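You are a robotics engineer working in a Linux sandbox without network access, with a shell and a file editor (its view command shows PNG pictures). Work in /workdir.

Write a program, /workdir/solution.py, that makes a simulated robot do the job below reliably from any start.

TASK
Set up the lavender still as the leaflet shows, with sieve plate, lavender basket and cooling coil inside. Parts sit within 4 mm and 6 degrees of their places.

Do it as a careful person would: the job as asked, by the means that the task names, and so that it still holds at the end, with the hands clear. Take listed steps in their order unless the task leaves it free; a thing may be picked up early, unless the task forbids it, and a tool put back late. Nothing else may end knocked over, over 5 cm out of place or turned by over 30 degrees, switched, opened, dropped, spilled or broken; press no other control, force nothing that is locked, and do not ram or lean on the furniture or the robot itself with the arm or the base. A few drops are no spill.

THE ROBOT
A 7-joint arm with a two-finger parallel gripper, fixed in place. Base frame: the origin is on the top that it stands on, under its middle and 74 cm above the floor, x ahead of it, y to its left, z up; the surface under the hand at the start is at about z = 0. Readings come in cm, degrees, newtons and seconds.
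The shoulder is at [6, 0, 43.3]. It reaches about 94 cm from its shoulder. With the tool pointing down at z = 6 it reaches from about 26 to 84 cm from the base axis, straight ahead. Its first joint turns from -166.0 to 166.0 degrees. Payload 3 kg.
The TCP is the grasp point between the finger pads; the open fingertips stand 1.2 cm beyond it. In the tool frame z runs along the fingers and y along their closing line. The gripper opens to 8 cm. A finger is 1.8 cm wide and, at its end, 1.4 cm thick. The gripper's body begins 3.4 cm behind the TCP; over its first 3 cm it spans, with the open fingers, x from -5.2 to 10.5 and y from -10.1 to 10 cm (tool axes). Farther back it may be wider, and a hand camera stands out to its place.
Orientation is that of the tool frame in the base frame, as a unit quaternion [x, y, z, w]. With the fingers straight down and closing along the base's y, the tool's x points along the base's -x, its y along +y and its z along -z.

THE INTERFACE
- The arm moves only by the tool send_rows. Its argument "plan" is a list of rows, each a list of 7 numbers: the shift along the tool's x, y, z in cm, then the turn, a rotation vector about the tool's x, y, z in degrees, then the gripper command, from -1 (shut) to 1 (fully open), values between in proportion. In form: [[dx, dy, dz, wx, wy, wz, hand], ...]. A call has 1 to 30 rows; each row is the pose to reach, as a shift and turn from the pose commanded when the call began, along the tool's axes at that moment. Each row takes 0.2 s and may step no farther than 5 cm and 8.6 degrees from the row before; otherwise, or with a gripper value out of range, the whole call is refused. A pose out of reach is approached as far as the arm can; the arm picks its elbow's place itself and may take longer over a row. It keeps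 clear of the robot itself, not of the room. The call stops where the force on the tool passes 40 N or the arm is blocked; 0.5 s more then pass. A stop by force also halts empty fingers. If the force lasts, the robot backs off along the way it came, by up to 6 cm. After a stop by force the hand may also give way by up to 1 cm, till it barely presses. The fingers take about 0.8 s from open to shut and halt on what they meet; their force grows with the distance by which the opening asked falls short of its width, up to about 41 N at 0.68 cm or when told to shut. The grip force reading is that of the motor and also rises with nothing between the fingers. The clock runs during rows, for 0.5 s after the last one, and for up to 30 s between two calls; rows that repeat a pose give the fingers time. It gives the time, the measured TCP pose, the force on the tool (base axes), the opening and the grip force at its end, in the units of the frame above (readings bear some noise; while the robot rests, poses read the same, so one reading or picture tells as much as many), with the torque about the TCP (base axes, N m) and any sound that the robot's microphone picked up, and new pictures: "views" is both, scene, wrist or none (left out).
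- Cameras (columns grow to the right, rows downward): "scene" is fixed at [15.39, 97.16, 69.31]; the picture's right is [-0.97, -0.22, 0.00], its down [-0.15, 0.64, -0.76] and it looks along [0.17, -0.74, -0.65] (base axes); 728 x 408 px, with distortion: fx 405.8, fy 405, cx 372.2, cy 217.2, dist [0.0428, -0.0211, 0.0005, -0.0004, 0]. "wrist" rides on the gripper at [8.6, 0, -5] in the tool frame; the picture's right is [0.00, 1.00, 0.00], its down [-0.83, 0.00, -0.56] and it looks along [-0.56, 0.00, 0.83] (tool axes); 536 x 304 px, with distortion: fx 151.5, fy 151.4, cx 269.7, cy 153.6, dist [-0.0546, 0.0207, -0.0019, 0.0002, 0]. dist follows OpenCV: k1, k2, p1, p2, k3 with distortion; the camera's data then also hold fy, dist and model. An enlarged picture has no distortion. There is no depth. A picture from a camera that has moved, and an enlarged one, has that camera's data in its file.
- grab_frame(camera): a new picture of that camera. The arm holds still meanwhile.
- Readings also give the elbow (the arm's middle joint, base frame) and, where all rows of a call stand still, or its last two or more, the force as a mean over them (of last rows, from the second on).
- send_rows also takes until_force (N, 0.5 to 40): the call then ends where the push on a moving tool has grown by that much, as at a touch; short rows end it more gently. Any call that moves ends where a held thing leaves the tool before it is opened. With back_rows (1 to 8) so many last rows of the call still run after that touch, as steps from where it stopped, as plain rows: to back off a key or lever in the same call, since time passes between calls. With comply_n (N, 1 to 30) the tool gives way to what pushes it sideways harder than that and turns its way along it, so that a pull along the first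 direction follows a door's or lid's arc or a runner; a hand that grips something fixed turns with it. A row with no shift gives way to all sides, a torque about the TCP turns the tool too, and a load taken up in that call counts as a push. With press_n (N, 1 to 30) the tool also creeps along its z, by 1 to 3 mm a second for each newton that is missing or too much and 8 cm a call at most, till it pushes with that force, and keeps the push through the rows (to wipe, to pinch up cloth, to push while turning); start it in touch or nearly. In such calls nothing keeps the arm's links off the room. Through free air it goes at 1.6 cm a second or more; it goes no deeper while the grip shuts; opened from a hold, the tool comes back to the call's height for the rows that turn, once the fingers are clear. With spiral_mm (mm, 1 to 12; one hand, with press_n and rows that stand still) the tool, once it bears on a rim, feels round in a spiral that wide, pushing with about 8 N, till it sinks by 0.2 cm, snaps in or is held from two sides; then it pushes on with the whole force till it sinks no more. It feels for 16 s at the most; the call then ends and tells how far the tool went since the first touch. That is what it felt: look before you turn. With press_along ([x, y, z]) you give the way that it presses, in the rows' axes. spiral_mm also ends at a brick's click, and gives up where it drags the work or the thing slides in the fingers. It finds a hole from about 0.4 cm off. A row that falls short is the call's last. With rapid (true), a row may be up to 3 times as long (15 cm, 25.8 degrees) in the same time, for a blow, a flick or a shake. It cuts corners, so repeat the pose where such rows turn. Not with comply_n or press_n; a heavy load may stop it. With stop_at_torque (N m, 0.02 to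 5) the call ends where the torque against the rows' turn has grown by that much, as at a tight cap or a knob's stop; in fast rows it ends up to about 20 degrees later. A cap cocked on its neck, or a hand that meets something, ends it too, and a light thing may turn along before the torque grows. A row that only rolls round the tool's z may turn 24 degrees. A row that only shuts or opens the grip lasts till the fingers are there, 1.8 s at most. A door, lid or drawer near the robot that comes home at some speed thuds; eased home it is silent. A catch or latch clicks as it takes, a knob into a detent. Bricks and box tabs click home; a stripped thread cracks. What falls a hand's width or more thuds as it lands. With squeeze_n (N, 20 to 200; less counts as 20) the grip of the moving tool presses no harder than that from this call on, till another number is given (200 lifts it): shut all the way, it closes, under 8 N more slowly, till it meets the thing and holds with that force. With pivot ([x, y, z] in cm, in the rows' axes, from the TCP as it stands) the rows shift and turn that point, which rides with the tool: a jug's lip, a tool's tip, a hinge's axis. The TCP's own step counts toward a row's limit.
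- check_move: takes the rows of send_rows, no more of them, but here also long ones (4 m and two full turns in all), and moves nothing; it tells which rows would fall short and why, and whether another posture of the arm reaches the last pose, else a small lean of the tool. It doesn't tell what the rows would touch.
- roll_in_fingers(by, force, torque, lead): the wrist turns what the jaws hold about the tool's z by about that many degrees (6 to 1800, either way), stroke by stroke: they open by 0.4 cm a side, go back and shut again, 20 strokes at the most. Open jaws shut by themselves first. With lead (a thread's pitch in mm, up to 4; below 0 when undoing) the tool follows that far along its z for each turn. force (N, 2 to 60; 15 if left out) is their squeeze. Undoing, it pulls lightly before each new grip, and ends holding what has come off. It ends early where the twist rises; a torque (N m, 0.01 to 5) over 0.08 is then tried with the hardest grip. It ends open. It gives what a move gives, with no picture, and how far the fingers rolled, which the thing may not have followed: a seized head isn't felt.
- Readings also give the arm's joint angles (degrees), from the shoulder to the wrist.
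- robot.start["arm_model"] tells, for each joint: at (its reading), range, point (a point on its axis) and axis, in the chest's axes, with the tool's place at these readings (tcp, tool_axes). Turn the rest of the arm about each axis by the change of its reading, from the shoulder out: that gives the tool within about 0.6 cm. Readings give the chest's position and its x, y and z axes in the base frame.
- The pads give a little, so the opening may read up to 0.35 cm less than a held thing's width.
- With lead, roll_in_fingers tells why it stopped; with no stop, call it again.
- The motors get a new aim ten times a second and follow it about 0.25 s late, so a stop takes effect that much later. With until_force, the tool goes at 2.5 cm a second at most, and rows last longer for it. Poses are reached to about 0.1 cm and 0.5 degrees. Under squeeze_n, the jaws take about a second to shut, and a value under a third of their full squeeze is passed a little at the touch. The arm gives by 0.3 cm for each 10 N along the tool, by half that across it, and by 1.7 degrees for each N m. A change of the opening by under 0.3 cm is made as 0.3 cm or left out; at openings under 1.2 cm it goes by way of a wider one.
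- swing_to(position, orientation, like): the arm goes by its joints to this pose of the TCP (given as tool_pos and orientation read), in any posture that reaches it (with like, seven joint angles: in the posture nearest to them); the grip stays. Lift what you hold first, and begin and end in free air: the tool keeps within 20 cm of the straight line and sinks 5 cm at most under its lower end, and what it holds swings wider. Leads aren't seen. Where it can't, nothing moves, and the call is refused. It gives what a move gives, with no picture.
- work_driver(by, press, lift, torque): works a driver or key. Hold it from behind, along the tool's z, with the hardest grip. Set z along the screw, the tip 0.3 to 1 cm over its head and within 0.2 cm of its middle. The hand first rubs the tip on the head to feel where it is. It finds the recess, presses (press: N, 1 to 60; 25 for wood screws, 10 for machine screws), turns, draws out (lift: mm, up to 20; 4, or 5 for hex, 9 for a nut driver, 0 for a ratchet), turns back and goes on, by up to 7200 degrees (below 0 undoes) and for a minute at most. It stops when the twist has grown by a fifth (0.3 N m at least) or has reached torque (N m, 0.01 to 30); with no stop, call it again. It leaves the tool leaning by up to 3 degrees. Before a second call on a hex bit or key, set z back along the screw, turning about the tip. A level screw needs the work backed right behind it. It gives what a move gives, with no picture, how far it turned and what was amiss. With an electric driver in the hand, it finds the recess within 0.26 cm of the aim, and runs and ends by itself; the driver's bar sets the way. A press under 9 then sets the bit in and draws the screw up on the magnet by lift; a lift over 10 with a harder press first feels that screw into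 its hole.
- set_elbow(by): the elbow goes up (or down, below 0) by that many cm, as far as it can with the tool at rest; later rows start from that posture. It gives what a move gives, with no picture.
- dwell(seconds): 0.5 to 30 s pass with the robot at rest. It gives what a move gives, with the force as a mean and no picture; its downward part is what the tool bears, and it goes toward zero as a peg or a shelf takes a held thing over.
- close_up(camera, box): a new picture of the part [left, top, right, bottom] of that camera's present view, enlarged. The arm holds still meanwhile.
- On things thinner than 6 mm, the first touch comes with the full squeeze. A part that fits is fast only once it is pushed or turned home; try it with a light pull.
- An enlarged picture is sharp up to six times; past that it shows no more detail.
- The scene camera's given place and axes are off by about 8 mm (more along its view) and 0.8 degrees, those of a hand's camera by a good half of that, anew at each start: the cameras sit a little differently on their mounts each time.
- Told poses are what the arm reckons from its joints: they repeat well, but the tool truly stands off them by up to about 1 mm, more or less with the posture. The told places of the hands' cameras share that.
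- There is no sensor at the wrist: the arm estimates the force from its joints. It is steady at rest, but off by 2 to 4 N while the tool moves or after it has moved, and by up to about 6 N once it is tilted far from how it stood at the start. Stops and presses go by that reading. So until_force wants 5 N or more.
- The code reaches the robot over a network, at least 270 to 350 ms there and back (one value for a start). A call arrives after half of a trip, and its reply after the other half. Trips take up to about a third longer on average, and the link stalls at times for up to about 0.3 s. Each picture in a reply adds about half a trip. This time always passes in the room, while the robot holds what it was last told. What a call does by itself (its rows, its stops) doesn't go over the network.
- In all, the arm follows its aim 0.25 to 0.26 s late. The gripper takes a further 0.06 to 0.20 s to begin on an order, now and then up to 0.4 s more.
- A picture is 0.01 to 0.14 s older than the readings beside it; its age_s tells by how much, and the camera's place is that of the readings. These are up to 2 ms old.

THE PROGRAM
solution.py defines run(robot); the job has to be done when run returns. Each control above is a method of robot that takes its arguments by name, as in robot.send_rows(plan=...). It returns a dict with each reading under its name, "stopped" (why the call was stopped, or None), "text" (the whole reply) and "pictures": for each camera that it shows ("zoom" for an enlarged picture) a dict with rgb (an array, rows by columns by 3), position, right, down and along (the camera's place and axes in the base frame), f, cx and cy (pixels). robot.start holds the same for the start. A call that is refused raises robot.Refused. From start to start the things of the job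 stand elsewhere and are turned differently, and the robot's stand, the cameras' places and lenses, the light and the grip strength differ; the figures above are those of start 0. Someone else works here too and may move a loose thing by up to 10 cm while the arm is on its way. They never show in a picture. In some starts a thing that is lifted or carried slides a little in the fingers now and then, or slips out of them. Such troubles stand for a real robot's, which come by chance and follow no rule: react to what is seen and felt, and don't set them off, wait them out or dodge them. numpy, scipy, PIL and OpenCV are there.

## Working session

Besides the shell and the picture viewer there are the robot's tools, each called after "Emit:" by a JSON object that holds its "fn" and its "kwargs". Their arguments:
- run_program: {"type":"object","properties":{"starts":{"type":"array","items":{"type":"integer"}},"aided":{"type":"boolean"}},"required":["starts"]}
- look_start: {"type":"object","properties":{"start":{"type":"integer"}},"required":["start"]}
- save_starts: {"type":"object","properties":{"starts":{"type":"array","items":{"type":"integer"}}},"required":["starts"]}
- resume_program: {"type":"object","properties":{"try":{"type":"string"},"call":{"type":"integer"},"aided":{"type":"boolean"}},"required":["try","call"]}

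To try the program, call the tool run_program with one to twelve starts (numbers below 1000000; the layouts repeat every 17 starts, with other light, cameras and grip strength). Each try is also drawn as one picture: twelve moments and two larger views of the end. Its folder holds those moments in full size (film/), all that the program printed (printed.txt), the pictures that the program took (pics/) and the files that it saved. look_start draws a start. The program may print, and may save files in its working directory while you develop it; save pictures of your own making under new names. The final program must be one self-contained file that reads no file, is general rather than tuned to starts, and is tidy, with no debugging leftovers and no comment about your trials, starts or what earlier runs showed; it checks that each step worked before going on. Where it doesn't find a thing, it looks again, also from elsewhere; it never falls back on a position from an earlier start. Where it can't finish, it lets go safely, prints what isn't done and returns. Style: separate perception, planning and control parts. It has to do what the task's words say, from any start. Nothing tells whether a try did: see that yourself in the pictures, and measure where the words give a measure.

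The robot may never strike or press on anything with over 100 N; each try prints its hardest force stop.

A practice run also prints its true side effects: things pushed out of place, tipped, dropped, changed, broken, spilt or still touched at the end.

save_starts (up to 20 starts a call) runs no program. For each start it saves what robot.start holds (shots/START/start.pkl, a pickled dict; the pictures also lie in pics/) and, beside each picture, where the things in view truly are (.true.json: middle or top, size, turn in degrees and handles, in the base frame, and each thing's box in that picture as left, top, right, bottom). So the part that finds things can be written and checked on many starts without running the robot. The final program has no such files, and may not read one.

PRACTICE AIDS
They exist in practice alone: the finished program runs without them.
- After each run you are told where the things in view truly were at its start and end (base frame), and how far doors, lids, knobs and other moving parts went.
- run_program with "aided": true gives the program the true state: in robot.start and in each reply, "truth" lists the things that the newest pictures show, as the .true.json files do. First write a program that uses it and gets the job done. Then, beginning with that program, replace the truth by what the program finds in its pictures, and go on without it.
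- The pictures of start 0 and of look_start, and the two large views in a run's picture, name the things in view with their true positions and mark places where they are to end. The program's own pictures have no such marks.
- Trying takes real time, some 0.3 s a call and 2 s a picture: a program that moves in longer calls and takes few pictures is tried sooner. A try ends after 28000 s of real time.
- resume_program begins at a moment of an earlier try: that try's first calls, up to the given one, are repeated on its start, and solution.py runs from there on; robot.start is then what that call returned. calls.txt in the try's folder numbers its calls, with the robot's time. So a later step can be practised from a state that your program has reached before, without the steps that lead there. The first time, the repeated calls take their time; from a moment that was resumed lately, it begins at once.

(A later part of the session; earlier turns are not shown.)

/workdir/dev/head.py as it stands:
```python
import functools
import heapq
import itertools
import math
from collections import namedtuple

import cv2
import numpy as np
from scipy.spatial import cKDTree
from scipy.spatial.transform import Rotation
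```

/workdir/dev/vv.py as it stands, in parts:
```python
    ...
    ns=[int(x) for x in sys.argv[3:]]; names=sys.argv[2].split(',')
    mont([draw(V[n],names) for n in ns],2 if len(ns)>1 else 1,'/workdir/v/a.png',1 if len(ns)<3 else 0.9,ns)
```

View /workdir/runs/021_start7/film.png

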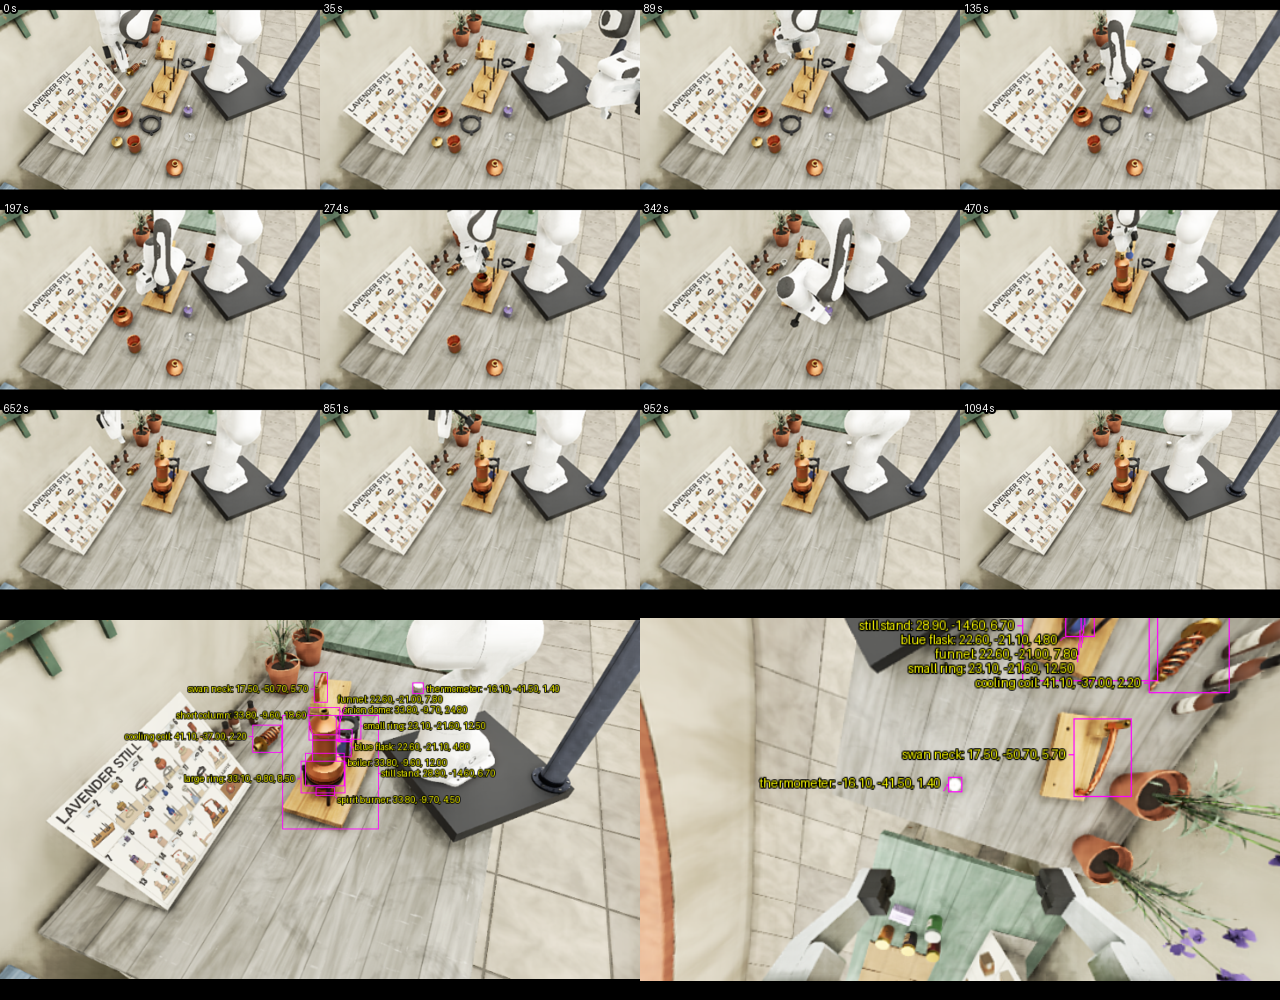

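```bash
cd /workdir/dev && sed -i "s/1 if len(ns)<3 else 0.9/1 if len(ns)<2 else 0.62/" vv.py && OMP_NUM_THREADS=1 python3 vv.py 21:0 coil,cooler 500 508 511 518 525 576
```

```text
(no output)
```

View /workdir/v/a.png

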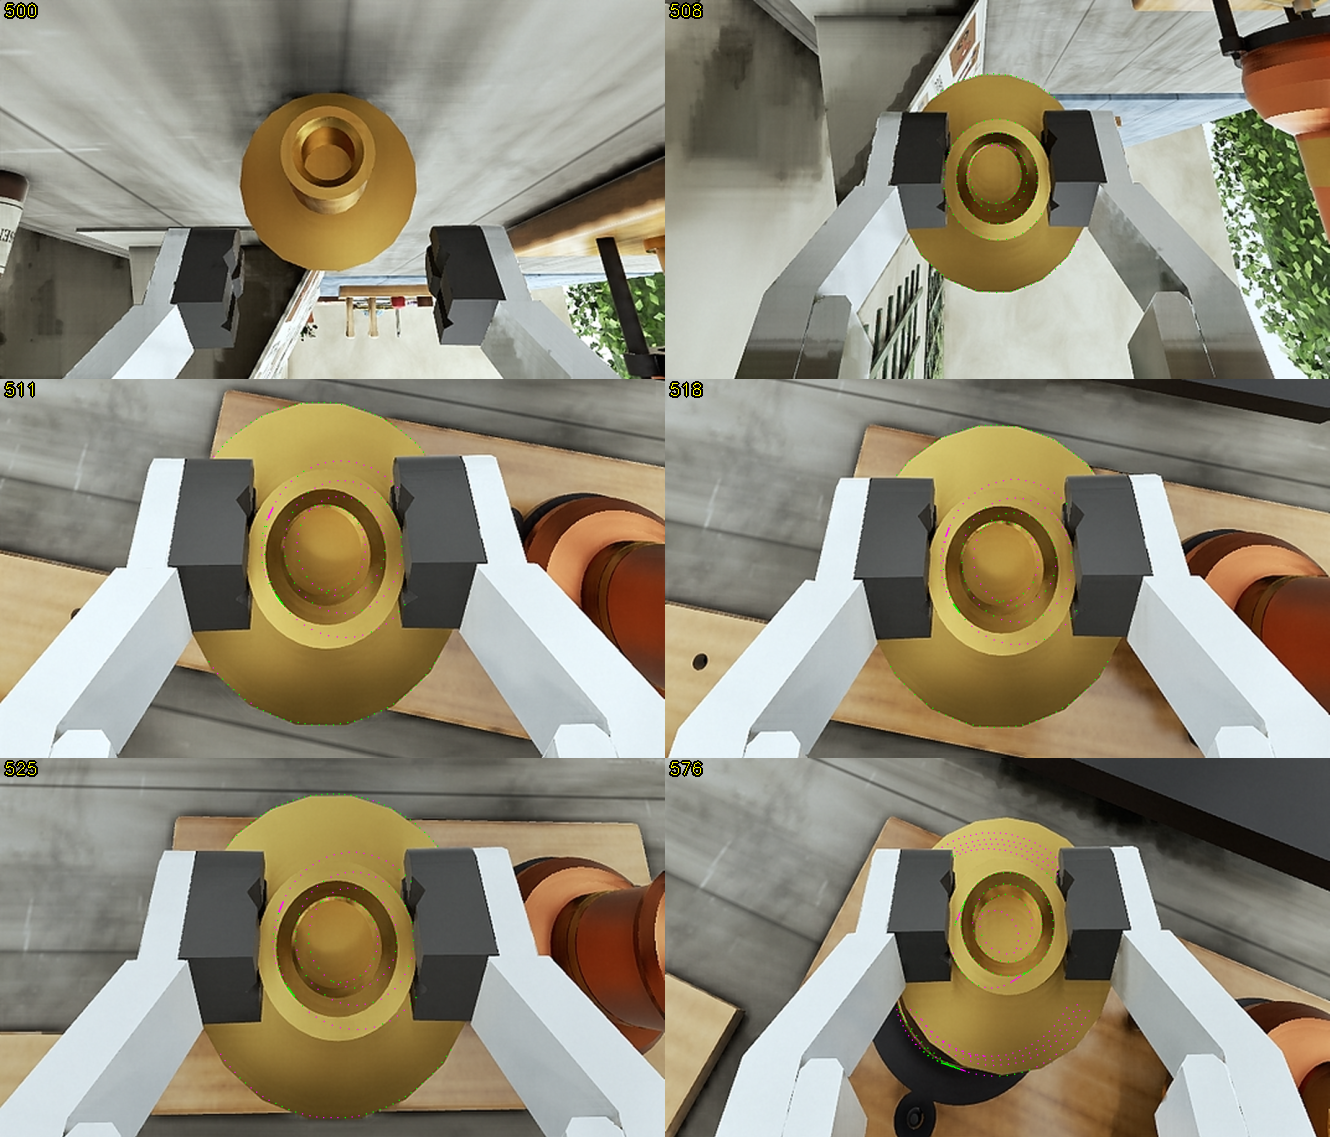

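```bash
cd /workdir
awk '/===== small/,0' runs/021_start4/log.txt | grep -v 'refit \(oil\|parts\|lav\)' | sed 's/ F \[.*//; s/stop send_rows stopped in//' | cut -c1-165; awk '/===== large/,/===== boiler/' runs/021_start7/log.txt | head -14 | cut -c1-150
```

```text
 342  431s ===== small ring
 342  432s  plan small ring c6.7(1.0 4.0) grasp [ 0.   -3.33  1.49] w 1.33 tilts 8 8 open 3.33 2.5300000000000002 depth 0.0 1.4 1s
 348  436s     refit cooling coil s0.60 err[ 0.19 -0.07 -0.  ] tilt 0.0/0
 349  437s     refit small ring s0.69 err[0.14 0.   0.  ] tilt 0.0/0 yaw0.0
 352  440s     refit small ring s0.71 err[0.14 0.02 0.  ] tilt 0.0/0 yaw-0.0
 360  450s   held [17, 51, 57, 51, 49, 48, 47] shift [0.08 0.18 0.11] [-0.1 -0.  -0.8] err[-1.05 -0.13  0.06] tilt 0.4/0 yaw0.3  w1.40
 360  450s  insert small ring c3.8 [32.22 -4.06 12.03] tilt 8 [ -7.   6.  13. 159. 145. -16. -70.]
 362  452s REFUSED swing_to it found no way there; nothing moved
 365  456s     refit stand s0.54 err[ 0.05 -0.    0.01] tilt 0.2/0 yaw0.4
 365  456s   held [19, 65, 64, 65, 52, 55, 51] shift [0.2  0.01 0.13] [-0.1 -0.  -0.7] err[0.93 0.77 0.1 ] tilt 0.2/0 yaw0.6 toseat [ 0.08 -0.19  5.56] 0.8 w1.40
 372  462s     refit stand s0.49 err[0.07 0.01 0.01] tilt 0.1/0 yaw0.4
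 372  462s   held [46, 65, 64, 65, 53, 57, 52] shift [ 0.17 -0.04  0.1 ] [-0.1 -0.  -0.9] err[0.89 0.83 0.05] tilt 0.3/0 yaw0.4 toseat [0.02 0.04 2.12] 0.3 w1.40
 374  468s     refit stand s0.48 err[0.05 0.01 0.01] tilt 0.1/0 yaw0.3
 374  468s   held [63, 63, 61, 63, 55, 53, 56] shift [ 0.16 -0.04  0.09] [-0.1 -0.  -0.9] err[0.9  0.9  0.03] tilt 0.5/0 yaw0.4 toseat [ 0.04  0.01 -0.01] 0.5 w1.40
 378  474s   sits [47, 68, 69] err[0.87 0.88 0.03] tilt 0.1/0 yaw0.5 rel [ 0.01 -0.02 -0.  ]
 378  474s ===== tall cooler
 378  479s  plan tall cooler c3.6(1.3 1.6) grasp [0.   0.   8.03] w 5.72 tilts 22 22 open 7.72 6.92 depth 0.0 0.9 5s
 385  485s     refit tall cooler s0.45 err[ 0.16 -0.11  0.  ] tilt 0.0/0
 388  487s     refit tall cooler s0.39 err[ 0.16 -0.11  0.  ] tilt 0.0/0
 396  493s   held [24, 46, 46] shift [-0.07  0.15  0.04] [0. 0. 0.] err[ 0.22 -0.14  0.13] tilt 0.1/0  w5.80
 396  493s  insert tall cooler c1.7 [32.24 -4.04 12.13] tilt 22 [-15. -18.   6. 164.   3.  56.  -1.]
 400  499s     refit small ring s0.57 err[0.89 0.88 0.03] tilt 0.1/0 yaw0.7
 400  499s   held [19, 47, 47, 57] shift [0.08 0.02 0.16] [0. 0. 0.] err[-0.02  0.    0.13] tilt 0.1/0 toseat [ 0.11 -0.05  6.  ] 0.1 w5.80
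 407  504s     refit small ring s0.49 err[0.88 0.87 0.03] tilt 0.1/0 yaw0.6
 407  504s   held [44, 48, 48, 48, 48] shift [0.08 0.02 0.16] [0. 0. 0.] err[-0.01 -0.06  0.15] tilt 0.1/0 toseat [0.03 0.   1.62] 0.0 w5.80
 408  507s    row 8: touch; t [-0.5, 0.9, 0.4] [32.07, -3.99, 20.19]
 409  508s     refit small ring s0.43 err[0.92 0.84 0.03] tilt 0.1/0 yaw0.4
 409  508s   held [40, 49, 48, 42, 4] shift [0.12 0.04 0.12] [0. 0. 0.] err[ 0.01 -0.06  0.13] tilt 0.1/0 toseat [-0.09  0.03  0.1 ] 0.0 w5.80
 413  511s   sits [4, 45, 62] err[ 0.02 -0.04  0.2 ] tilt 0.3/0 rel [-0.07  0.07  0.17]
 413  511s ===== cooling coil
 413  512s  plan cooling coil c2.1(0.3 0.9) grasp [ 0.    0.   13.93] w 2.15 tilts 22 22 open 4.15 3.3499999999999996 depth 2.0 11.6 1s
 418  516s     refit cooling coil s0.66 err[ 0.14 -0.07  0.  ] tilt 0.0/0
 421  517s     refit cooling coil s0.70 err[ 0.12 -0.09  0.  ] tilt 0.0/0
 429  525s   held [33, 56, 59] shift [ 0.   -0.04  0.09] [-0.  0. -0.] err[0.12 0.01 0.06] tilt 0.4/0  w2.09
 429  525s  insert cooling coil c1.1 [32.21 -4.   10.7 ] tilt 22 [ -8. -35.  -1. 154.   0.  83.   1.]
 432  529s     refit tall cooler s0.62 err[-0.05 -0.01  0.2 ] tilt 0.3/0
 432  529s   held [34, 58, 57, 62] shift [-0.05  0.03  0.11] [-0.  0. -0.] err[ 0.11 -0.03  0.06] tilt 0.2/0 toseat [ 0.09 -0.03 15.77] 0.3 w2.09
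 439  536s     refit tall cooler s0.59 err[-0.06 -0.03  0.2 ] tilt 0.3/0
 439  536s   held [50, 56, 52, 58] shift [-0.05  0.03  0.11] [-0.  0. -0.] err[ 0.14 -0.02  0.08] tilt 0.3/0 toseat [-0.01 -0.07 12.29] 0.1 w2.09
 442  549s     refit tall cooler s0.54 err[-0.    0.03  0.2 ] tilt 0.3/0
 442  549s   held [45, 54, 53, 53] shift [-0.01  0.06  0.1 ] [-0.  0. -0.] err[ 0.1  -0.1   0.07] tilt 0.4/0 toseat [-0.03 -0.01  1.17] 0.1 w2.09
 444  564s     refit tall cooler s0.50 err[-0.04 -0.04  0.2 ] tilt 0.3/0
 444  564s   held [40, 52, 54, 50] shift [-0.04  0.04  0.06] [-0.  0. -0.] err[ 0.09 -0.09 -0.  ] tilt 0.6/0 toseat [-0.    0.01 -0.1 ] 0.2 w2.09
 448  577s   sits [50, 67, 68] err[ 0.07 -0.06  0.2 ] tilt 0.3/1 rel [ 0.1  -0.09  0.  ]
 448  577s ===== swan neck
 448  577s  plan swan neck c1.4(0.6 0.7) grasp [7.   0.   8.08] w 1.28 tilts 0 0 open 3.2800000000000002 2.48 depth 2.0 1.4 0s
 452  579s     refit thermometer s0.72 err[ 0.04 -0.03 -0.  ] tilt 0.0/0
 453  580s     refit swan neck s0.70 err[ 0.12 -0.06 -0.05] tilt 0.0/0 yaw0.0
 456  582s     refit swan neck s0.64 err[ 0.11 -0.04 -0.05] tilt 0.0/0 yaw-0.0
 464  590s   held [28, 39, 49] shift [-0.01 -0.07  0.05] [-1.1 -0.6  0.3] err[ 0.1  -0.02  0.02] tilt 1.3/1 yaw-0.5  w1.30
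 464  590s  insert swan neck c1.1 [48.01 -7.03 23.14] tilt 1 [  -9.  -29.   -1.  158.   -0.   51. -178.]
 470  598s     refit onion dome s0.67 err[ 0.1  -0.04  0.04] tilt 0.1/0
 470  598s     refit cooling coil s0.00 err[ 0.07 -0.06  0.2 ] tilt 0.3/1
 470  598s   held [21, 51, 56, 66, 0, 0] shift [-0.15  0.02  0.08] [-1.1 -0.6  0.3] err[ 0.17 -0.06  0.02] tilt 1.4/1 yaw-0.4 toseat [0.32 0.13 5.53] 1.4 w1.30
 477  603s     refit onion dome s0.68 err[ 0.08 -0.05  0.04] tilt 0.1/0
 477  603s     refit cooling coil s0.12 err[ 0.07 -0.06  0.2 ] tilt 0.3/1
 477  603s   held [42, 57, 58, 68, 11, 3] shift [-0.15 -0.03  0.06] [-1.1 -0.6  0.3] err[ 0.18 -0.04  0.07] tilt 0.3/0 yaw0.1 toseat [ 0.07 -0.02  2.12] 0.4 w1.30
 479  610s     refit onion dome s0.66 err[ 0.09 -0.04  0.04] tilt 0.1/0
 479  610s     refit cooling coil s0.11 err[ 0.07 -0.06  0.2 ] tilt 0.3/1
 479  610s   held [41, 53, 54, 65, 11, 0] shift [-0.13 -0.01  0.11] [-1.1 -0.6  0.3] err[ 0.13 -0.06  0.07] tilt 0.2/0 yaw0.5 toseat [0.04 0.04 0.07] 0.2 w1.30
 483  618s   sits [0, 56, 64] err[ 0.08 -0.01 -0.01] tilt 0.0/0 yaw0.5 rel [0.01 0.06 0.  ]
 483  618s ===== thermometer
 483  619s  plan thermometer c2.0(1.0 0.1) grasp [0.   0.   2.43] w 3.33 tilts 0 0 open 5.33 4.53 depth 0.0 1.5 0s
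 490  624s     refit thermometer s0.53 err[ 0.11 -0.01 -0.  ] tilt 0.0/0
 493  626s     refit thermometer s0.50 err[ 0.14 -0.03 -0.  ] tilt 0.0/0
 501  634s   held [55, 65, 66] shift [-0.14  0.07  0.08] [ 0. -0.  0.] err[ 0.15 -0.03  0.1 ] tilt 0.3/1  w3.28
 501  634s  insert thermometer c0.4 [47.95 -6.97 31.74] tilt 0 [ -9. -19.  -0. 144.  -0.  55. -39.]
 504  638s     refit swan neck s0.53 err[ 0.13 -0.08 -0.01] tilt 0.0/0 yaw0.1
 504  638s   held [68, 71, 69, 52] shift [-0.14  0.07  0.08] [ 0. -0.  0.] err[ 0.07 -0.    0.05] tilt 0.1/0 toseat [-0.11  0.    5.61] 0.1 w3.28
 511  642s     refit swan neck s0.53 err[ 0.1  -0.1  -0.01] tilt 0.0/0 yaw0.6
 511  642s   held [70, 68, 67, 52] shift [-0.14  0.07  0.08] [ 0. -0.  0.] err[ 0.11 -0.06 -0.  ] tilt 0.2/1 toseat [ 0.04 -0.11  2.16] 0.2 w3.28
 514  644s     refit swan neck s0.55 err[ 0.13 -0.1  -0.01] tilt 0.0/0 yaw0.7
 514  644s   held [65, 67, 67, 55] shift [-0.14  0.07  0.08] [ 0. -0.  0.] err[ 0.15 -0.03  0.1 ] tilt 0.2/1 toseat [-0.05 -0.    2.26] 0.2 w3.28
 516  649s     refit swan neck s0.39 err[ 0.75 -0.14 -0.01] tilt 0.0/0 yaw0.2
 516  649s   held [62, 65, 64, 31, 39] shift [-0.14  0.07  0.08] [ 0. -0.  0.] err[0.14 0.02 0.06] tilt 0.4/0 toseat [-0.57  0.14  0.02] 0.4 w3.28
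 520  655s   sits [39, 62, 58] err[ 0.15 -0.01  0.04] tilt 0.0/0 rel [-0.56  0.13 -0.  ]
 520  655s !! Not done: []
  75  156s ===== large ring
  75  156s  plan large ring c3.2(0.6 1.1) grasp [ 0.   -4.6   1.38] w 1.2000000000000002 tilts 0 0 open 3.2 2.4000000000000004 depth 0.0 1.4 0s
  78  159s     refit boiler s0.69 err[-0.13 -0.05 -0.  ] tilt 0.0/0
  78  159s     refit sieve plate s0.71 err[-0.23  0.12  0.  ] tilt 0.0/0
  78  159s     refit lavender basket s0.50 err[ 0.1   0.05 -0.05] tilt 0.0/0
  79  159s     refit large ring s0.66 err[-0.35  1.11 -0.  ] tilt 0.0/0 yaw0.0
  82  163s     refit large ring s0.03 err[ 5.25 -5.09 -0.  ] tilt 0.0/0 yaw0.0
  82  163s !! large ring: it is not under the hand
  83  166s  plan large ring c3.0(0.3 1.2) grasp [ 0.   -4.6   1.38] w 1.2000000000000002 tilts 0 0 open 3.2 2.4000000000000004 depth 0.0 1.4 0s
  85  167s     refit boiler s0.69 err[-0.14 -0.04 -0.  ] tilt 0.0/0
  85  167s     refit sieve plate s0.74 err[-0.22  0.11  0.  ] tilt 0.0/0
  85  167s     refit lavender basket s0.51 err[ 0.15  0.09 -0.05] tilt 0.0/0
  86  167s     refit large ring s0.02 err[ 5.25 -5.09 -0.  ] tilt 0.0/0 yaw0.0
  86  168s   FOLLOW large ring True [40.91 11.88  0.5 ] err[-0.29  1.28 -0.  ] tilt 0.0/0 yaw0.7 1s
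```

```bash
cd /workdir && wc -l src/*.py dev/*.py && cat build.sh
```

```text
    92 src/a_math.py
   104 src/b_kin.py
   207 src/c_shapes.py
   212 src/d_things.py
   210 src/e_fit.py
   240 src/f_find.py
   172 src/g_scene.py
   316 src/h_plan.py
   124 src/i_arm.py
    86 src/j_scout.py
   197 src/k_job.py
    35 dev/c1.py
     1 dev/cfg.py
    19 dev/common.py
    13 dev/d1.py
    25 dev/d2.py
    16 dev/d3.py
    17 dev/e1.py
    22 dev/e2.py
    32 dev/e3.py
    35 dev/e4.py
    49 dev/e5.py
    27 dev/e6.py
    14 dev/e7.py
    17 dev/e8.py
    17 dev/e9.py
     7 dev/ed.py
    19 dev/f1.py
    24 dev/f2.py
    81 dev/f3.py
    23 dev/f4.py
    11 dev/head.py
   171 dev/kk.py
     9 dev/lg.py
    15 dev/m0.py
    12 dev/mo.py
    24 dev/p1.py
    19 dev/rect.py
    31 dev/s1.py
    62 dev/s2.py
    30 dev/s3.py
     9 dev/s4.py
    49 dev/shapefit.py
     8 dev/t.py
    15 dev/top.py
    24 dev/vv.py
   105 dev/w.py
    36 dev/worlds.py
    52 dev/xlib.py
    20 dev/xlib2.py
  3155 total
#!/bin/bash
# build.sh [extra dev file]  -> solution.py
cd /workdir; { cat dev/head.py; for f in src/*.py $1; do cat $f; echo; echo; done; } | python3 -c "
import sys,re; s=sys.stdin.read(); s=re.sub(r'\n{4,}','\n\n\n',s).rstrip('\n')+'\n'; open('solution.py','w').write(s)"
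python3 -m py_compile solution.py && wc -l solution.py
```

```bash
cd /workdir && cat src/a_math.py src/b_kin.py src/c_shapes.py
```

```text
# ======================================================================
# Frames and small helpers (cm, degrees, newtons)
# ======================================================================

UP = np.array([0.0, 0.0, 1.0])


def unit(v):
    v = np.asarray(v, float)
    return v / np.maximum(np.linalg.norm(v, axis=-1, keepdims=True), 1e-12)


def wrap(angle, period=360.0):
    return (angle + period / 2) % period - period / 2


def heading(v):
    return math.degrees(math.atan2(v[1], v[0]))


def level(angle):
    """The horizontal unit vector with this heading."""
    a = math.radians(angle)
    return np.array([math.cos(a), math.sin(a), 0.0])


def frame(position=(0, 0, 0), rotation=None):
    T = np.eye(4)
    T[:3, 3] = position
    if rotation is not None:
        T[:3, :3] = rotation
    return T


def rotation_of(vector):
    """Rotation matrix of a rotation vector in degrees."""
    return cv2.Rodrigues(np.radians(np.asarray(vector, float)))[0]


def vector_of(rotation):
    return Rotation.from_matrix(rotation).as_rotvec(degrees=True)


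def turn(x=0.0, y=0.0, z=0.0):
    return frame(rotation=rotation_of((x, y, z)))


def shift(x=0.0, y=0.0, z=0.0):
    return frame((x, y, z))


def inverse(T):
    return frame(-T[:3, :3].T @ T[:3, 3], T[:3, :3].T)


def apply(T, points):
    return np.asarray(points) @ T[:3, :3].T + T[:3, 3]


def moved(T, offset):
    return frame(T[:3, 3] + offset, T[:3, :3])


def swing(a, b):
    """The smallest rotation that takes direction a to direction b."""
    a, b = unit(a), unit(b)
    axis = np.cross(a, b)
    if np.linalg.norm(axis) < 1e-9:
        axis = np.cross(a, np.eye(3)[np.argmin(np.abs(a))])
    return rotation_of(unit(axis) * angle_between(a, b))


def angle_between(a, b):
    return math.degrees(math.atan2(np.linalg.norm(np.cross(a, b)), np.dot(a, b)))


def gap(A, B):
    """Distance and angle between two poses."""
    cosine = (np.trace(A[:3, :3].T @ B[:3, :3]) - 1) / 2
    return np.linalg.norm(A[:3, 3] - B[:3, 3]), math.degrees(math.acos(np.clip(cosine, -1, 1)))


def between(A, B, share):
    vector = vector_of(A[:3, :3].T @ B[:3, :3])
    return frame(A[:3, 3] + share * (B[:3, 3] - A[:3, 3]), A[:3, :3] @ rotation_of(share * vector))


def tool_down(position, yaw=0.0, tilt=0.0):
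    """A tool pose whose camera faces `yaw`; a positive tilt swings the fingers that way."""
    return frame(position) @ turn(z=yaw) @ turn(y=180.0 - tilt)


# ======================================================================
# The arm's kinematics
# ======================================================================

class Kinematics:
    """Forward and inverse kinematics of the seven joints, in the angles that the robot reads out."""

    UPPER_ARM, ELBOW_OFFSET, FOREARM, WRIST_OFFSET, WRIST_TO_TCP = 31.6, 8.25, 38.4, 8.8, 20.7

    def __init__(self, start):
        model = start["arm_model"]
        self.shoulder = np.array(model["point"][0]) + np.array(start["chest position"])
        self.low, self.high = np.array(model["range"], float).T

    def frames(self, joints):
        """The frames after each joint and the tool's frame: [..., 8, 4, 4]."""
        joints = np.radians(np.asarray(joints, float))
        steps = (((0, 0, 0), 2, 1), ((0, 0, 0), 1, 1), ((0, 0, self.UPPER_ARM), 2, 1),
                 ((self.ELBOW_OFFSET, 0, 0), 1, 1), ((-self.ELBOW_OFFSET, 0, self.FOREARM), 2, 1),
                 ((0, 0, 0), 1, 1), ((-self.WRIST_OFFSET, 0, 0), 2, 1))
        T = frame(self.shoulder)
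        result = []
        for k, (offset, axis, _) in enumerate(steps):
            link = np.broadcast_to(frame(offset), joints.shape[:-1] + (4, 4)).copy()
            i, j = (axis + 1) % 3, (axis + 2) % 3
            link[..., i, i] = link[..., j, j] = np.cos(joints[..., k])
            link[..., j, i] = np.sin(joints[..., k])
            link[..., i, j] = -link[..., j, i]
            T = T @ link
            result.append(T)
        result.append(T @ shift(z=self.WRIST_TO_TCP))
        return np.stack(result, axis=-3)

    def tool(self, joints):
        return self.frames(joints)[..., 7, :, :]

    def solutions(self, poses, last):
        """Four solutions for each tool pose and angle of the last joint, [poses, 4 * angles, 7]; NaN where none is."""
        x, y, z, tcp = np.repeat(np.asarray(poses)[:, :3], len(last), axis=0).transpose(2, 0, 1)
        q7 = np.radians(np.tile(last, len(poses)))
        x6 = np.cos(q7)[:, None] * x - np.sin(q7)[:, None] * y
        y6 = np.cross(z, x6)
        wrist = tcp - self.WRIST_TO_TCP * z + self.WRIST_OFFSET * x6 - self.shoulder
        span = np.linalg.norm(wrist, axis=1)
        a, upper, fore = self.ELBOW_OFFSET, self.UPPER_ARM, self.FOREARM
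        l1, l2 = math.hypot(a, upper), math.hypot(a, fore)
        with np.errstate(invalid="ignore"):
            q4 = np.arccos((span ** 2 - l1 ** 2 - l2 ** 2) / (2 * l1 * l2)) + math.atan2(a, upper) + math.atan2(a, fore)
            along = fore + upper * np.cos(q4) + a * np.sin(q4)
            across = -a - upper * np.sin(q4) + a * np.cos(q4)
            wz, wx = np.sum(wrist * z, axis=1), np.sum(wrist * x6, axis=1)
            spread = np.arccos(along / np.hypot(wz, wx))
        found = []
        for side in (1, -1):
            q6 = np.arctan2(-wx, wz) + side * spread
            z5 = np.cos(q6)[:, None] * z - np.sin(q6)[:, None] * x6
            x4 = (wrist - along[:, None] * z5) / across[:, None]
            y4 = np.cross(z5, x4)
            q5 = np.arctan2(-np.sum(y6 * x4, axis=1), np.sum(y6 * y4, axis=1))
            z3 = np.cos(q4)[:, None] * z5 - np.sin(q4)[:, None] * x4
            for lean in (1, -1):
                q1 = np.arctan2(lean * z3[:, 1], lean * z3[:, 0])
                q2 = lean * np.arccos(np.clip(z3[:, 2], -1, 1))
                y2 = np.stack([-np.sin(q1), np.cos(q1), 0 * q1], axis=1)
                q3 = np.arctan2(-np.sum(y4 * np.cross(y2, z3), axis=1), np.sum(y4 * y2, axis=1))
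                found.append(np.stack([q1, q2, q3, q4, q5, q6, q7], axis=1).reshape(len(poses), -1, 7))
        q = np.degrees(np.concatenate(found, axis=1))
        q[..., 5] = wrap(q[..., 5] - 73) + 73
        return q

    def postures(self, T, last=None):
        """The postures that reach the tool pose T, at these angles of the last joint or all along its range."""
        q = self.solutions([T], np.arange(self.low[6], self.high[6], 2.0) if last is None else last)[0]
        return q[self.margin(q) >= 0]

    def least_costs(self, poses, cost):
        """For each pose, roughly the least `cost(postures)`; infinite where it is out of reach."""
        q = self.solutions(poses, np.arange(self.low[6], self.high[6], 4.0))
        with np.errstate(invalid="ignore"):
            untwist = q[..., 2] * np.clip(1.3 - np.abs(q[..., 1]) / 12, 0, 1)
            q[..., 0], q[..., 2] = wrap(q[..., 0] + untwist), q[..., 2] - untwist
            return np.where(self.margin(q) >= 0, cost(q), np.inf).min(axis=1)

    def best(self, T, cost):
        """The posture at T for which `cost(postures)` is least, or None."""
        found = self.postures(T)
        if not len(found):
            return None
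        seeds = found[np.argsort(cost(found))[:3], 6]
        upright = found[np.argmin(np.abs(found[:, 1])), 6]
        found = self.postures(T, np.add.outer([*seeds, upright], np.linspace(-2, 2, 21)).ravel())
        return found[np.argmin(cost(found))]

    def strain(self, joints):
        """A cost for twisted postures and for joints near their ends."""
        slack = np.minimum(joints - self.low, self.high - joints)
        tight = np.maximum(1 - slack / (25, 20, 25, 12, 25, 20, 20), 0)
        return 6 * np.sum(tight ** 2, axis=-1) + (joints[..., 2] / 45) ** 2 + (joints[..., 4] / 110) ** 2

    def margin(self, joints):
        """How far the joint nearest to one of its ends is from it."""
        return np.minimum(joints - self.low, self.high - joints).min(axis=-1)


# ======================================================================
# Shapes: they give their edges, stop rays and tell distances
# ======================================================================

TABLE, COPPER, BRASS, STEEL, WHITE, IRON, PURPLE, BLUE, WOOD, CLAY, GLASS, PRINT, HAND = range(13)


class Lathe:
    """A turned shape. The outline runs out along the bottom, up the outside and down the inside,
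    as (radius, height) pairs; a material among them holds from the next pair on."""

    def __init__(self, *outline, at=None, rims=True):
        corners, materials, material = [], [], None
        for item in outline:
            if isinstance(item, tuple):
                corners.append(item)
                materials.append(material)
            else:
                material = item
        self.at = np.eye(4) if at is None else at
        self.rims = rims
        self.start = np.array(corners, float)
        self.step = np.roll(self.start, -1, axis=0) - self.start
        self.materials = np.array(materials)
        real = self.start[:, 0] + np.abs(self.step[:, 0]) > 0
        self.start, self.step, self.materials = self.start[real], self.step[real], self.materials[real]
        self.length = np.linalg.norm(self.step, axis=1)
        self.normal = self.step[:, ::-1] * [1, -1] / self.length[:, None]
        radii, heights = np.array(corners, float).T
        self.middle = apply(self.at, [0, 0, (heights.min() + heights.max()) / 2])
        self.reach = math.hypot(radii.max(), np.ptp(heights) / 2)
        self.corners = np.concatenate([np.outer(radii, level(a)) + np.outer(heights, UP) for a in range(0, 360, 15)])

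    def edges(self, eye, spacing):
        """Points on the rims and the outline as seen from `eye`, their tangents, and directions off the surface."""
        out, bearing = math.hypot(eye[0], eye[1]), math.atan2(eye[1], eye[0])
        rows = []
        for k, ((r, z), normal) in enumerate(zip(self.start, self.normal)):
            if self.rims and r > 0:
                a = np.linspace(0, 2 * np.pi, max(8, int(2 * np.pi * r / spacing)), endpoint=False)
                sight = np.stack([out * np.cos(a - bearing) - r, np.full(len(a), eye[2] - z)], axis=1)
                before = self.normal[k - 1]
                faces, faced = sight @ normal > 0, sight @ before > 0
                marked = normal @ before < 0.88 or self.materials[k] != self.materials[k - 1]
                convex = self.step[k] @ before < 0
                a = a[(faces & faced & marked) | ((faces != faced) & convex)]
                rows.append(self._ring(a, (r, z), None, unit(normal + before)))
            if normal[0] > 0.05 and out > 1e-6:
                cosine = (r - normal[1] * (eye[2] - z) / normal[0]) / out
                count = int(self.length[k] / spacing + 0.5)
                if abs(cosine) < 1 and count:
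                    line = self.start[k] + np.outer((np.arange(count) + 0.5) / count, self.step[k])
                    for side in (-1, 1):
                        a = np.full(count, bearing + side * math.acos(cosine))
                        rows.append(self._ring(a, line.T, unit(self.step[k]), normal))
        return np.concatenate(rows) if rows else np.zeros((0, 3, 3))

    @staticmethod
    def _ring(a, place, direction, off):
        def spun(rz):
            return np.stack([rz[0] * np.cos(a), rz[0] * np.sin(a), rz[1] + 0 * a], axis=1)
        tangent = np.stack([-np.sin(a), np.cos(a), 0 * a], axis=1) if direction is None else spun(direction)
        return np.stack([spun(place), tangent, spun(off)], axis=1)

    def cast(self, origins, rays):
        """Where each ray first meets the shape, in ray lengths, and the material there."""
        (r0, z0), (dr, dz) = self.start.T, self.step.T
        a = np.sum(rays[:, :2] ** 2, axis=1)[:, None]
        b = np.sum(rays[:, :2] * origins[:, :2], axis=1)[:, None]
        c = np.sum(origins[:, :2] ** 2, axis=1)[:, None]
        height = origins[:, 2:] - z0
        l0, l1 = dr * height + dz * r0, dr * rays[:, 2:]
        best = np.full(l0.shape, np.inf)
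        with np.errstate(invalid="ignore", divide="ignore"):
            root = np.abs(dz) * np.sqrt(dz ** 2 * (b * b - a * c) + a * l0 ** 2 - 2 * b * l0 * l1 + c * l1 ** 2 + 1e-12)
            square, half = dz ** 2 * a - l1 ** 2, l0 * l1 - dz ** 2 * b
            for t in ((half + root) / square, (half - root) / square):
                r, z = np.sqrt(np.abs(a * t * t + 2 * b * t + c)) - r0, height + t * rays[:, 2:]
                share = (r * dr + z * dz) / self.length ** 2
                hit = (t > 0) & (t < best) & (share >= 0) & (share <= 1) & (np.abs(r * dz - z * dr) < 1e-3)
                best = np.where(hit, t, best)
        first = best.argmin(axis=1)
        return best[np.arange(len(best)), first], self.materials[first]

    def distance(self, points):
        """Distance from the surface, negative within the material."""
        r = np.hypot(points[:, 0], points[:, 1])[:, None] - self.start[:, 0]
        z = points[:, 2:] - self.start[:, 1]
        dr, dz = self.step.T
        share = np.clip((r * dr + z * dz) / self.length ** 2, 0, 1)
        distance = np.hypot(r - share * dr, z - share * dz).min(axis=1)
        crossings = ((z < 0) != (z < dz)) & ((r * dz - z * dr) * dz < 0)
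        return np.where(crossings.sum(axis=1) % 2 == 1, -distance, distance)

    def surface(self, spacing):
        rings = []
        for start, step, length in zip(self.start, self.step, self.length):
            count = math.ceil(length / spacing)
            for r, z in start + np.outer(np.arange(count) / count, step):
                a = np.linspace(0, 2 * np.pi, math.ceil(2 * np.pi * r / spacing) + 1, endpoint=False)
                rings.append(np.stack([r * np.cos(a), r * np.sin(a), z + 0 * a], axis=1))
        return np.concatenate(rings)


def tube(material, radius, a, b):
    length = np.linalg.norm(np.subtract(b, a))
    return Lathe(material, (0, 0), (radius, 0), (radius, length), (0, length),
                 at=frame(a, swing(UP, np.subtract(b, a))), rims=False)


class Box:
    def __init__(self, material, x, y, z, at=None):
        low, high = np.sort([x, y, z], axis=1).T
        self.materials, self.half = np.array([material]), (high - low) / 2
        self.at = (np.eye(4) if at is None else at) @ frame((low + high) / 2)
        self.middle, self.reach = self.at[:3, 3], np.linalg.norm(self.half)
        self.corners = self.half * list(itertools.product((-1, 1), repeat=3))

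    def edges(self, eye, spacing):
        rows = []
        for k in range(3):
            count = max(1, int(2 * self.half[k] / spacing))
            along = np.eye(3)[k]
            for signs in ((1, 1), (1, -1), (-1, 1), (-1, -1)):
                off = np.insert(np.array(signs, float), k, 0)
                line = off * self.half + np.outer((np.arange(count) + 0.5) / count * 2 - 1, along * self.half)
                if np.any((eye - line[0]) * off > 0):
                    rows.append(np.stack([line, along + 0 * line, unit(off) + 0 * line], axis=1))
        return np.concatenate(rows) if rows else np.zeros((0, 3, 3))

    def cast(self, origins, rays):
        with np.errstate(divide="ignore", invalid="ignore"):
            a, b = (-self.half - origins) / rays, (self.half - origins) / rays
        enter, leave = np.minimum(a, b).max(axis=1), np.maximum(a, b).min(axis=1)
        return np.where((enter < leave) & (leave > 0), np.maximum(enter, 0), np.inf), self.materials.repeat(len(rays))

    def distance(self, points):
        beyond = np.abs(points) - self.half
        return np.linalg.norm(np.maximum(beyond, 0), axis=1) + np.minimum(beyond.max(axis=1), 0)

    def surface(self, spacing):
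        axes = [np.linspace(-h, h, math.ceil(2 * h / spacing) + 1) for h in self.half]
        faces = [np.meshgrid(*[axis[[0, -1]] if k == flat else axis for k, axis in enumerate(axes)]) for flat in range(3)]
        return np.concatenate([np.stack(face, axis=-1).reshape(-1, 3) for face in faces])


class Body:
    """Shapes that are fixed to each other."""

    def __init__(self, *shapes):
        self.shapes = shapes
        self._surfaces = {}
        self.corners = np.concatenate([apply(s.at, s.corners) for s in shapes])
        self.bounds = self.corners.min(axis=0), self.corners.max(axis=0)
        self.middle = (self.bounds[0] + self.bounds[1]) / 2
        self.reach = np.linalg.norm(self.corners - self.middle, axis=1).max()

    def edges(self, eye, spacing):
        """The edge points that the body itself does not hide from `eye`, and their tangents."""
        rows = []
        for shape in self.shapes:
            found = shape.edges(apply(inverse(shape.at), eye), spacing) @ shape.at[:3, :3].T
            found[:, 0] += shape.at[:3, 3]
            rows.append(found)
        points, tangents, off = np.concatenate(rows).transpose(1, 0, 2)
        lifted = points + 0.02 * off
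        seen = self.cast(lifted, eye - lifted)[0] > 1
        return points[seen], tangents[seen]

    def cast(self, origins, rays):
        origins = np.broadcast_to(origins, rays.shape)
        first, material = np.full(len(rays), np.inf), np.full(len(rays), -1)
        directions = unit(rays)
        for shape in self.shapes:
            offset = shape.middle - origins
            aside = np.sum(offset ** 2, axis=1) - np.sum(offset * directions, axis=1) ** 2
            near = np.flatnonzero(aside < shape.reach ** 2)
            if len(near):
                t, what = shape.cast(apply(inverse(shape.at), origins[near]), rays[near] @ shape.at[:3, :3])
                closer = t < first[near]
                first[near[closer]], material[near[closer]] = t[closer], what[closer]
        return first, material

    def distance(self, points):
        return functools.reduce(np.minimum, (s.distance(apply(inverse(s.at), points)) for s in self.shapes))

    def surface(self, spacing):
        if spacing not in self._surfaces:
            self._surfaces[spacing] = np.concatenate([apply(s.at, s.surface(spacing)) for s in self.shapes])
        return self._surfaces[spacing]


class Field:
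    """A body's distances, tabled on a grid that reaches `beyond` it."""

    def __init__(self, body, cell, beyond=3.0):
        self.low, self.cell = (body.bounds[0] - beyond)[:, None].astype(np.float32), cell
        x, y, z = (np.arange(low - beyond, high + beyond + cell, cell) for low, high in zip(*body.bounds))
        self.values = np.array([body.distance(np.stack(np.meshgrid([a], y, z, indexing="ij"), axis=-1).reshape(-1, 3))
                                for a in x], np.float32).ravel()
        self.last = np.array([[len(x) - 1], [len(y) - 1], [len(z) - 1]], np.float32)
        self.strides = np.array([len(y) * len(z), len(z), 1], np.float32)

    def nearest(self, columns):
        """The least distance of the points, which are the columns of an array."""
        cells = np.minimum(np.maximum(np.rint((columns - self.low) / self.cell), 0), self.last)
        return float(self.values.take((self.strides @ cells).astype(np.int32)).min(initial=np.inf))
```

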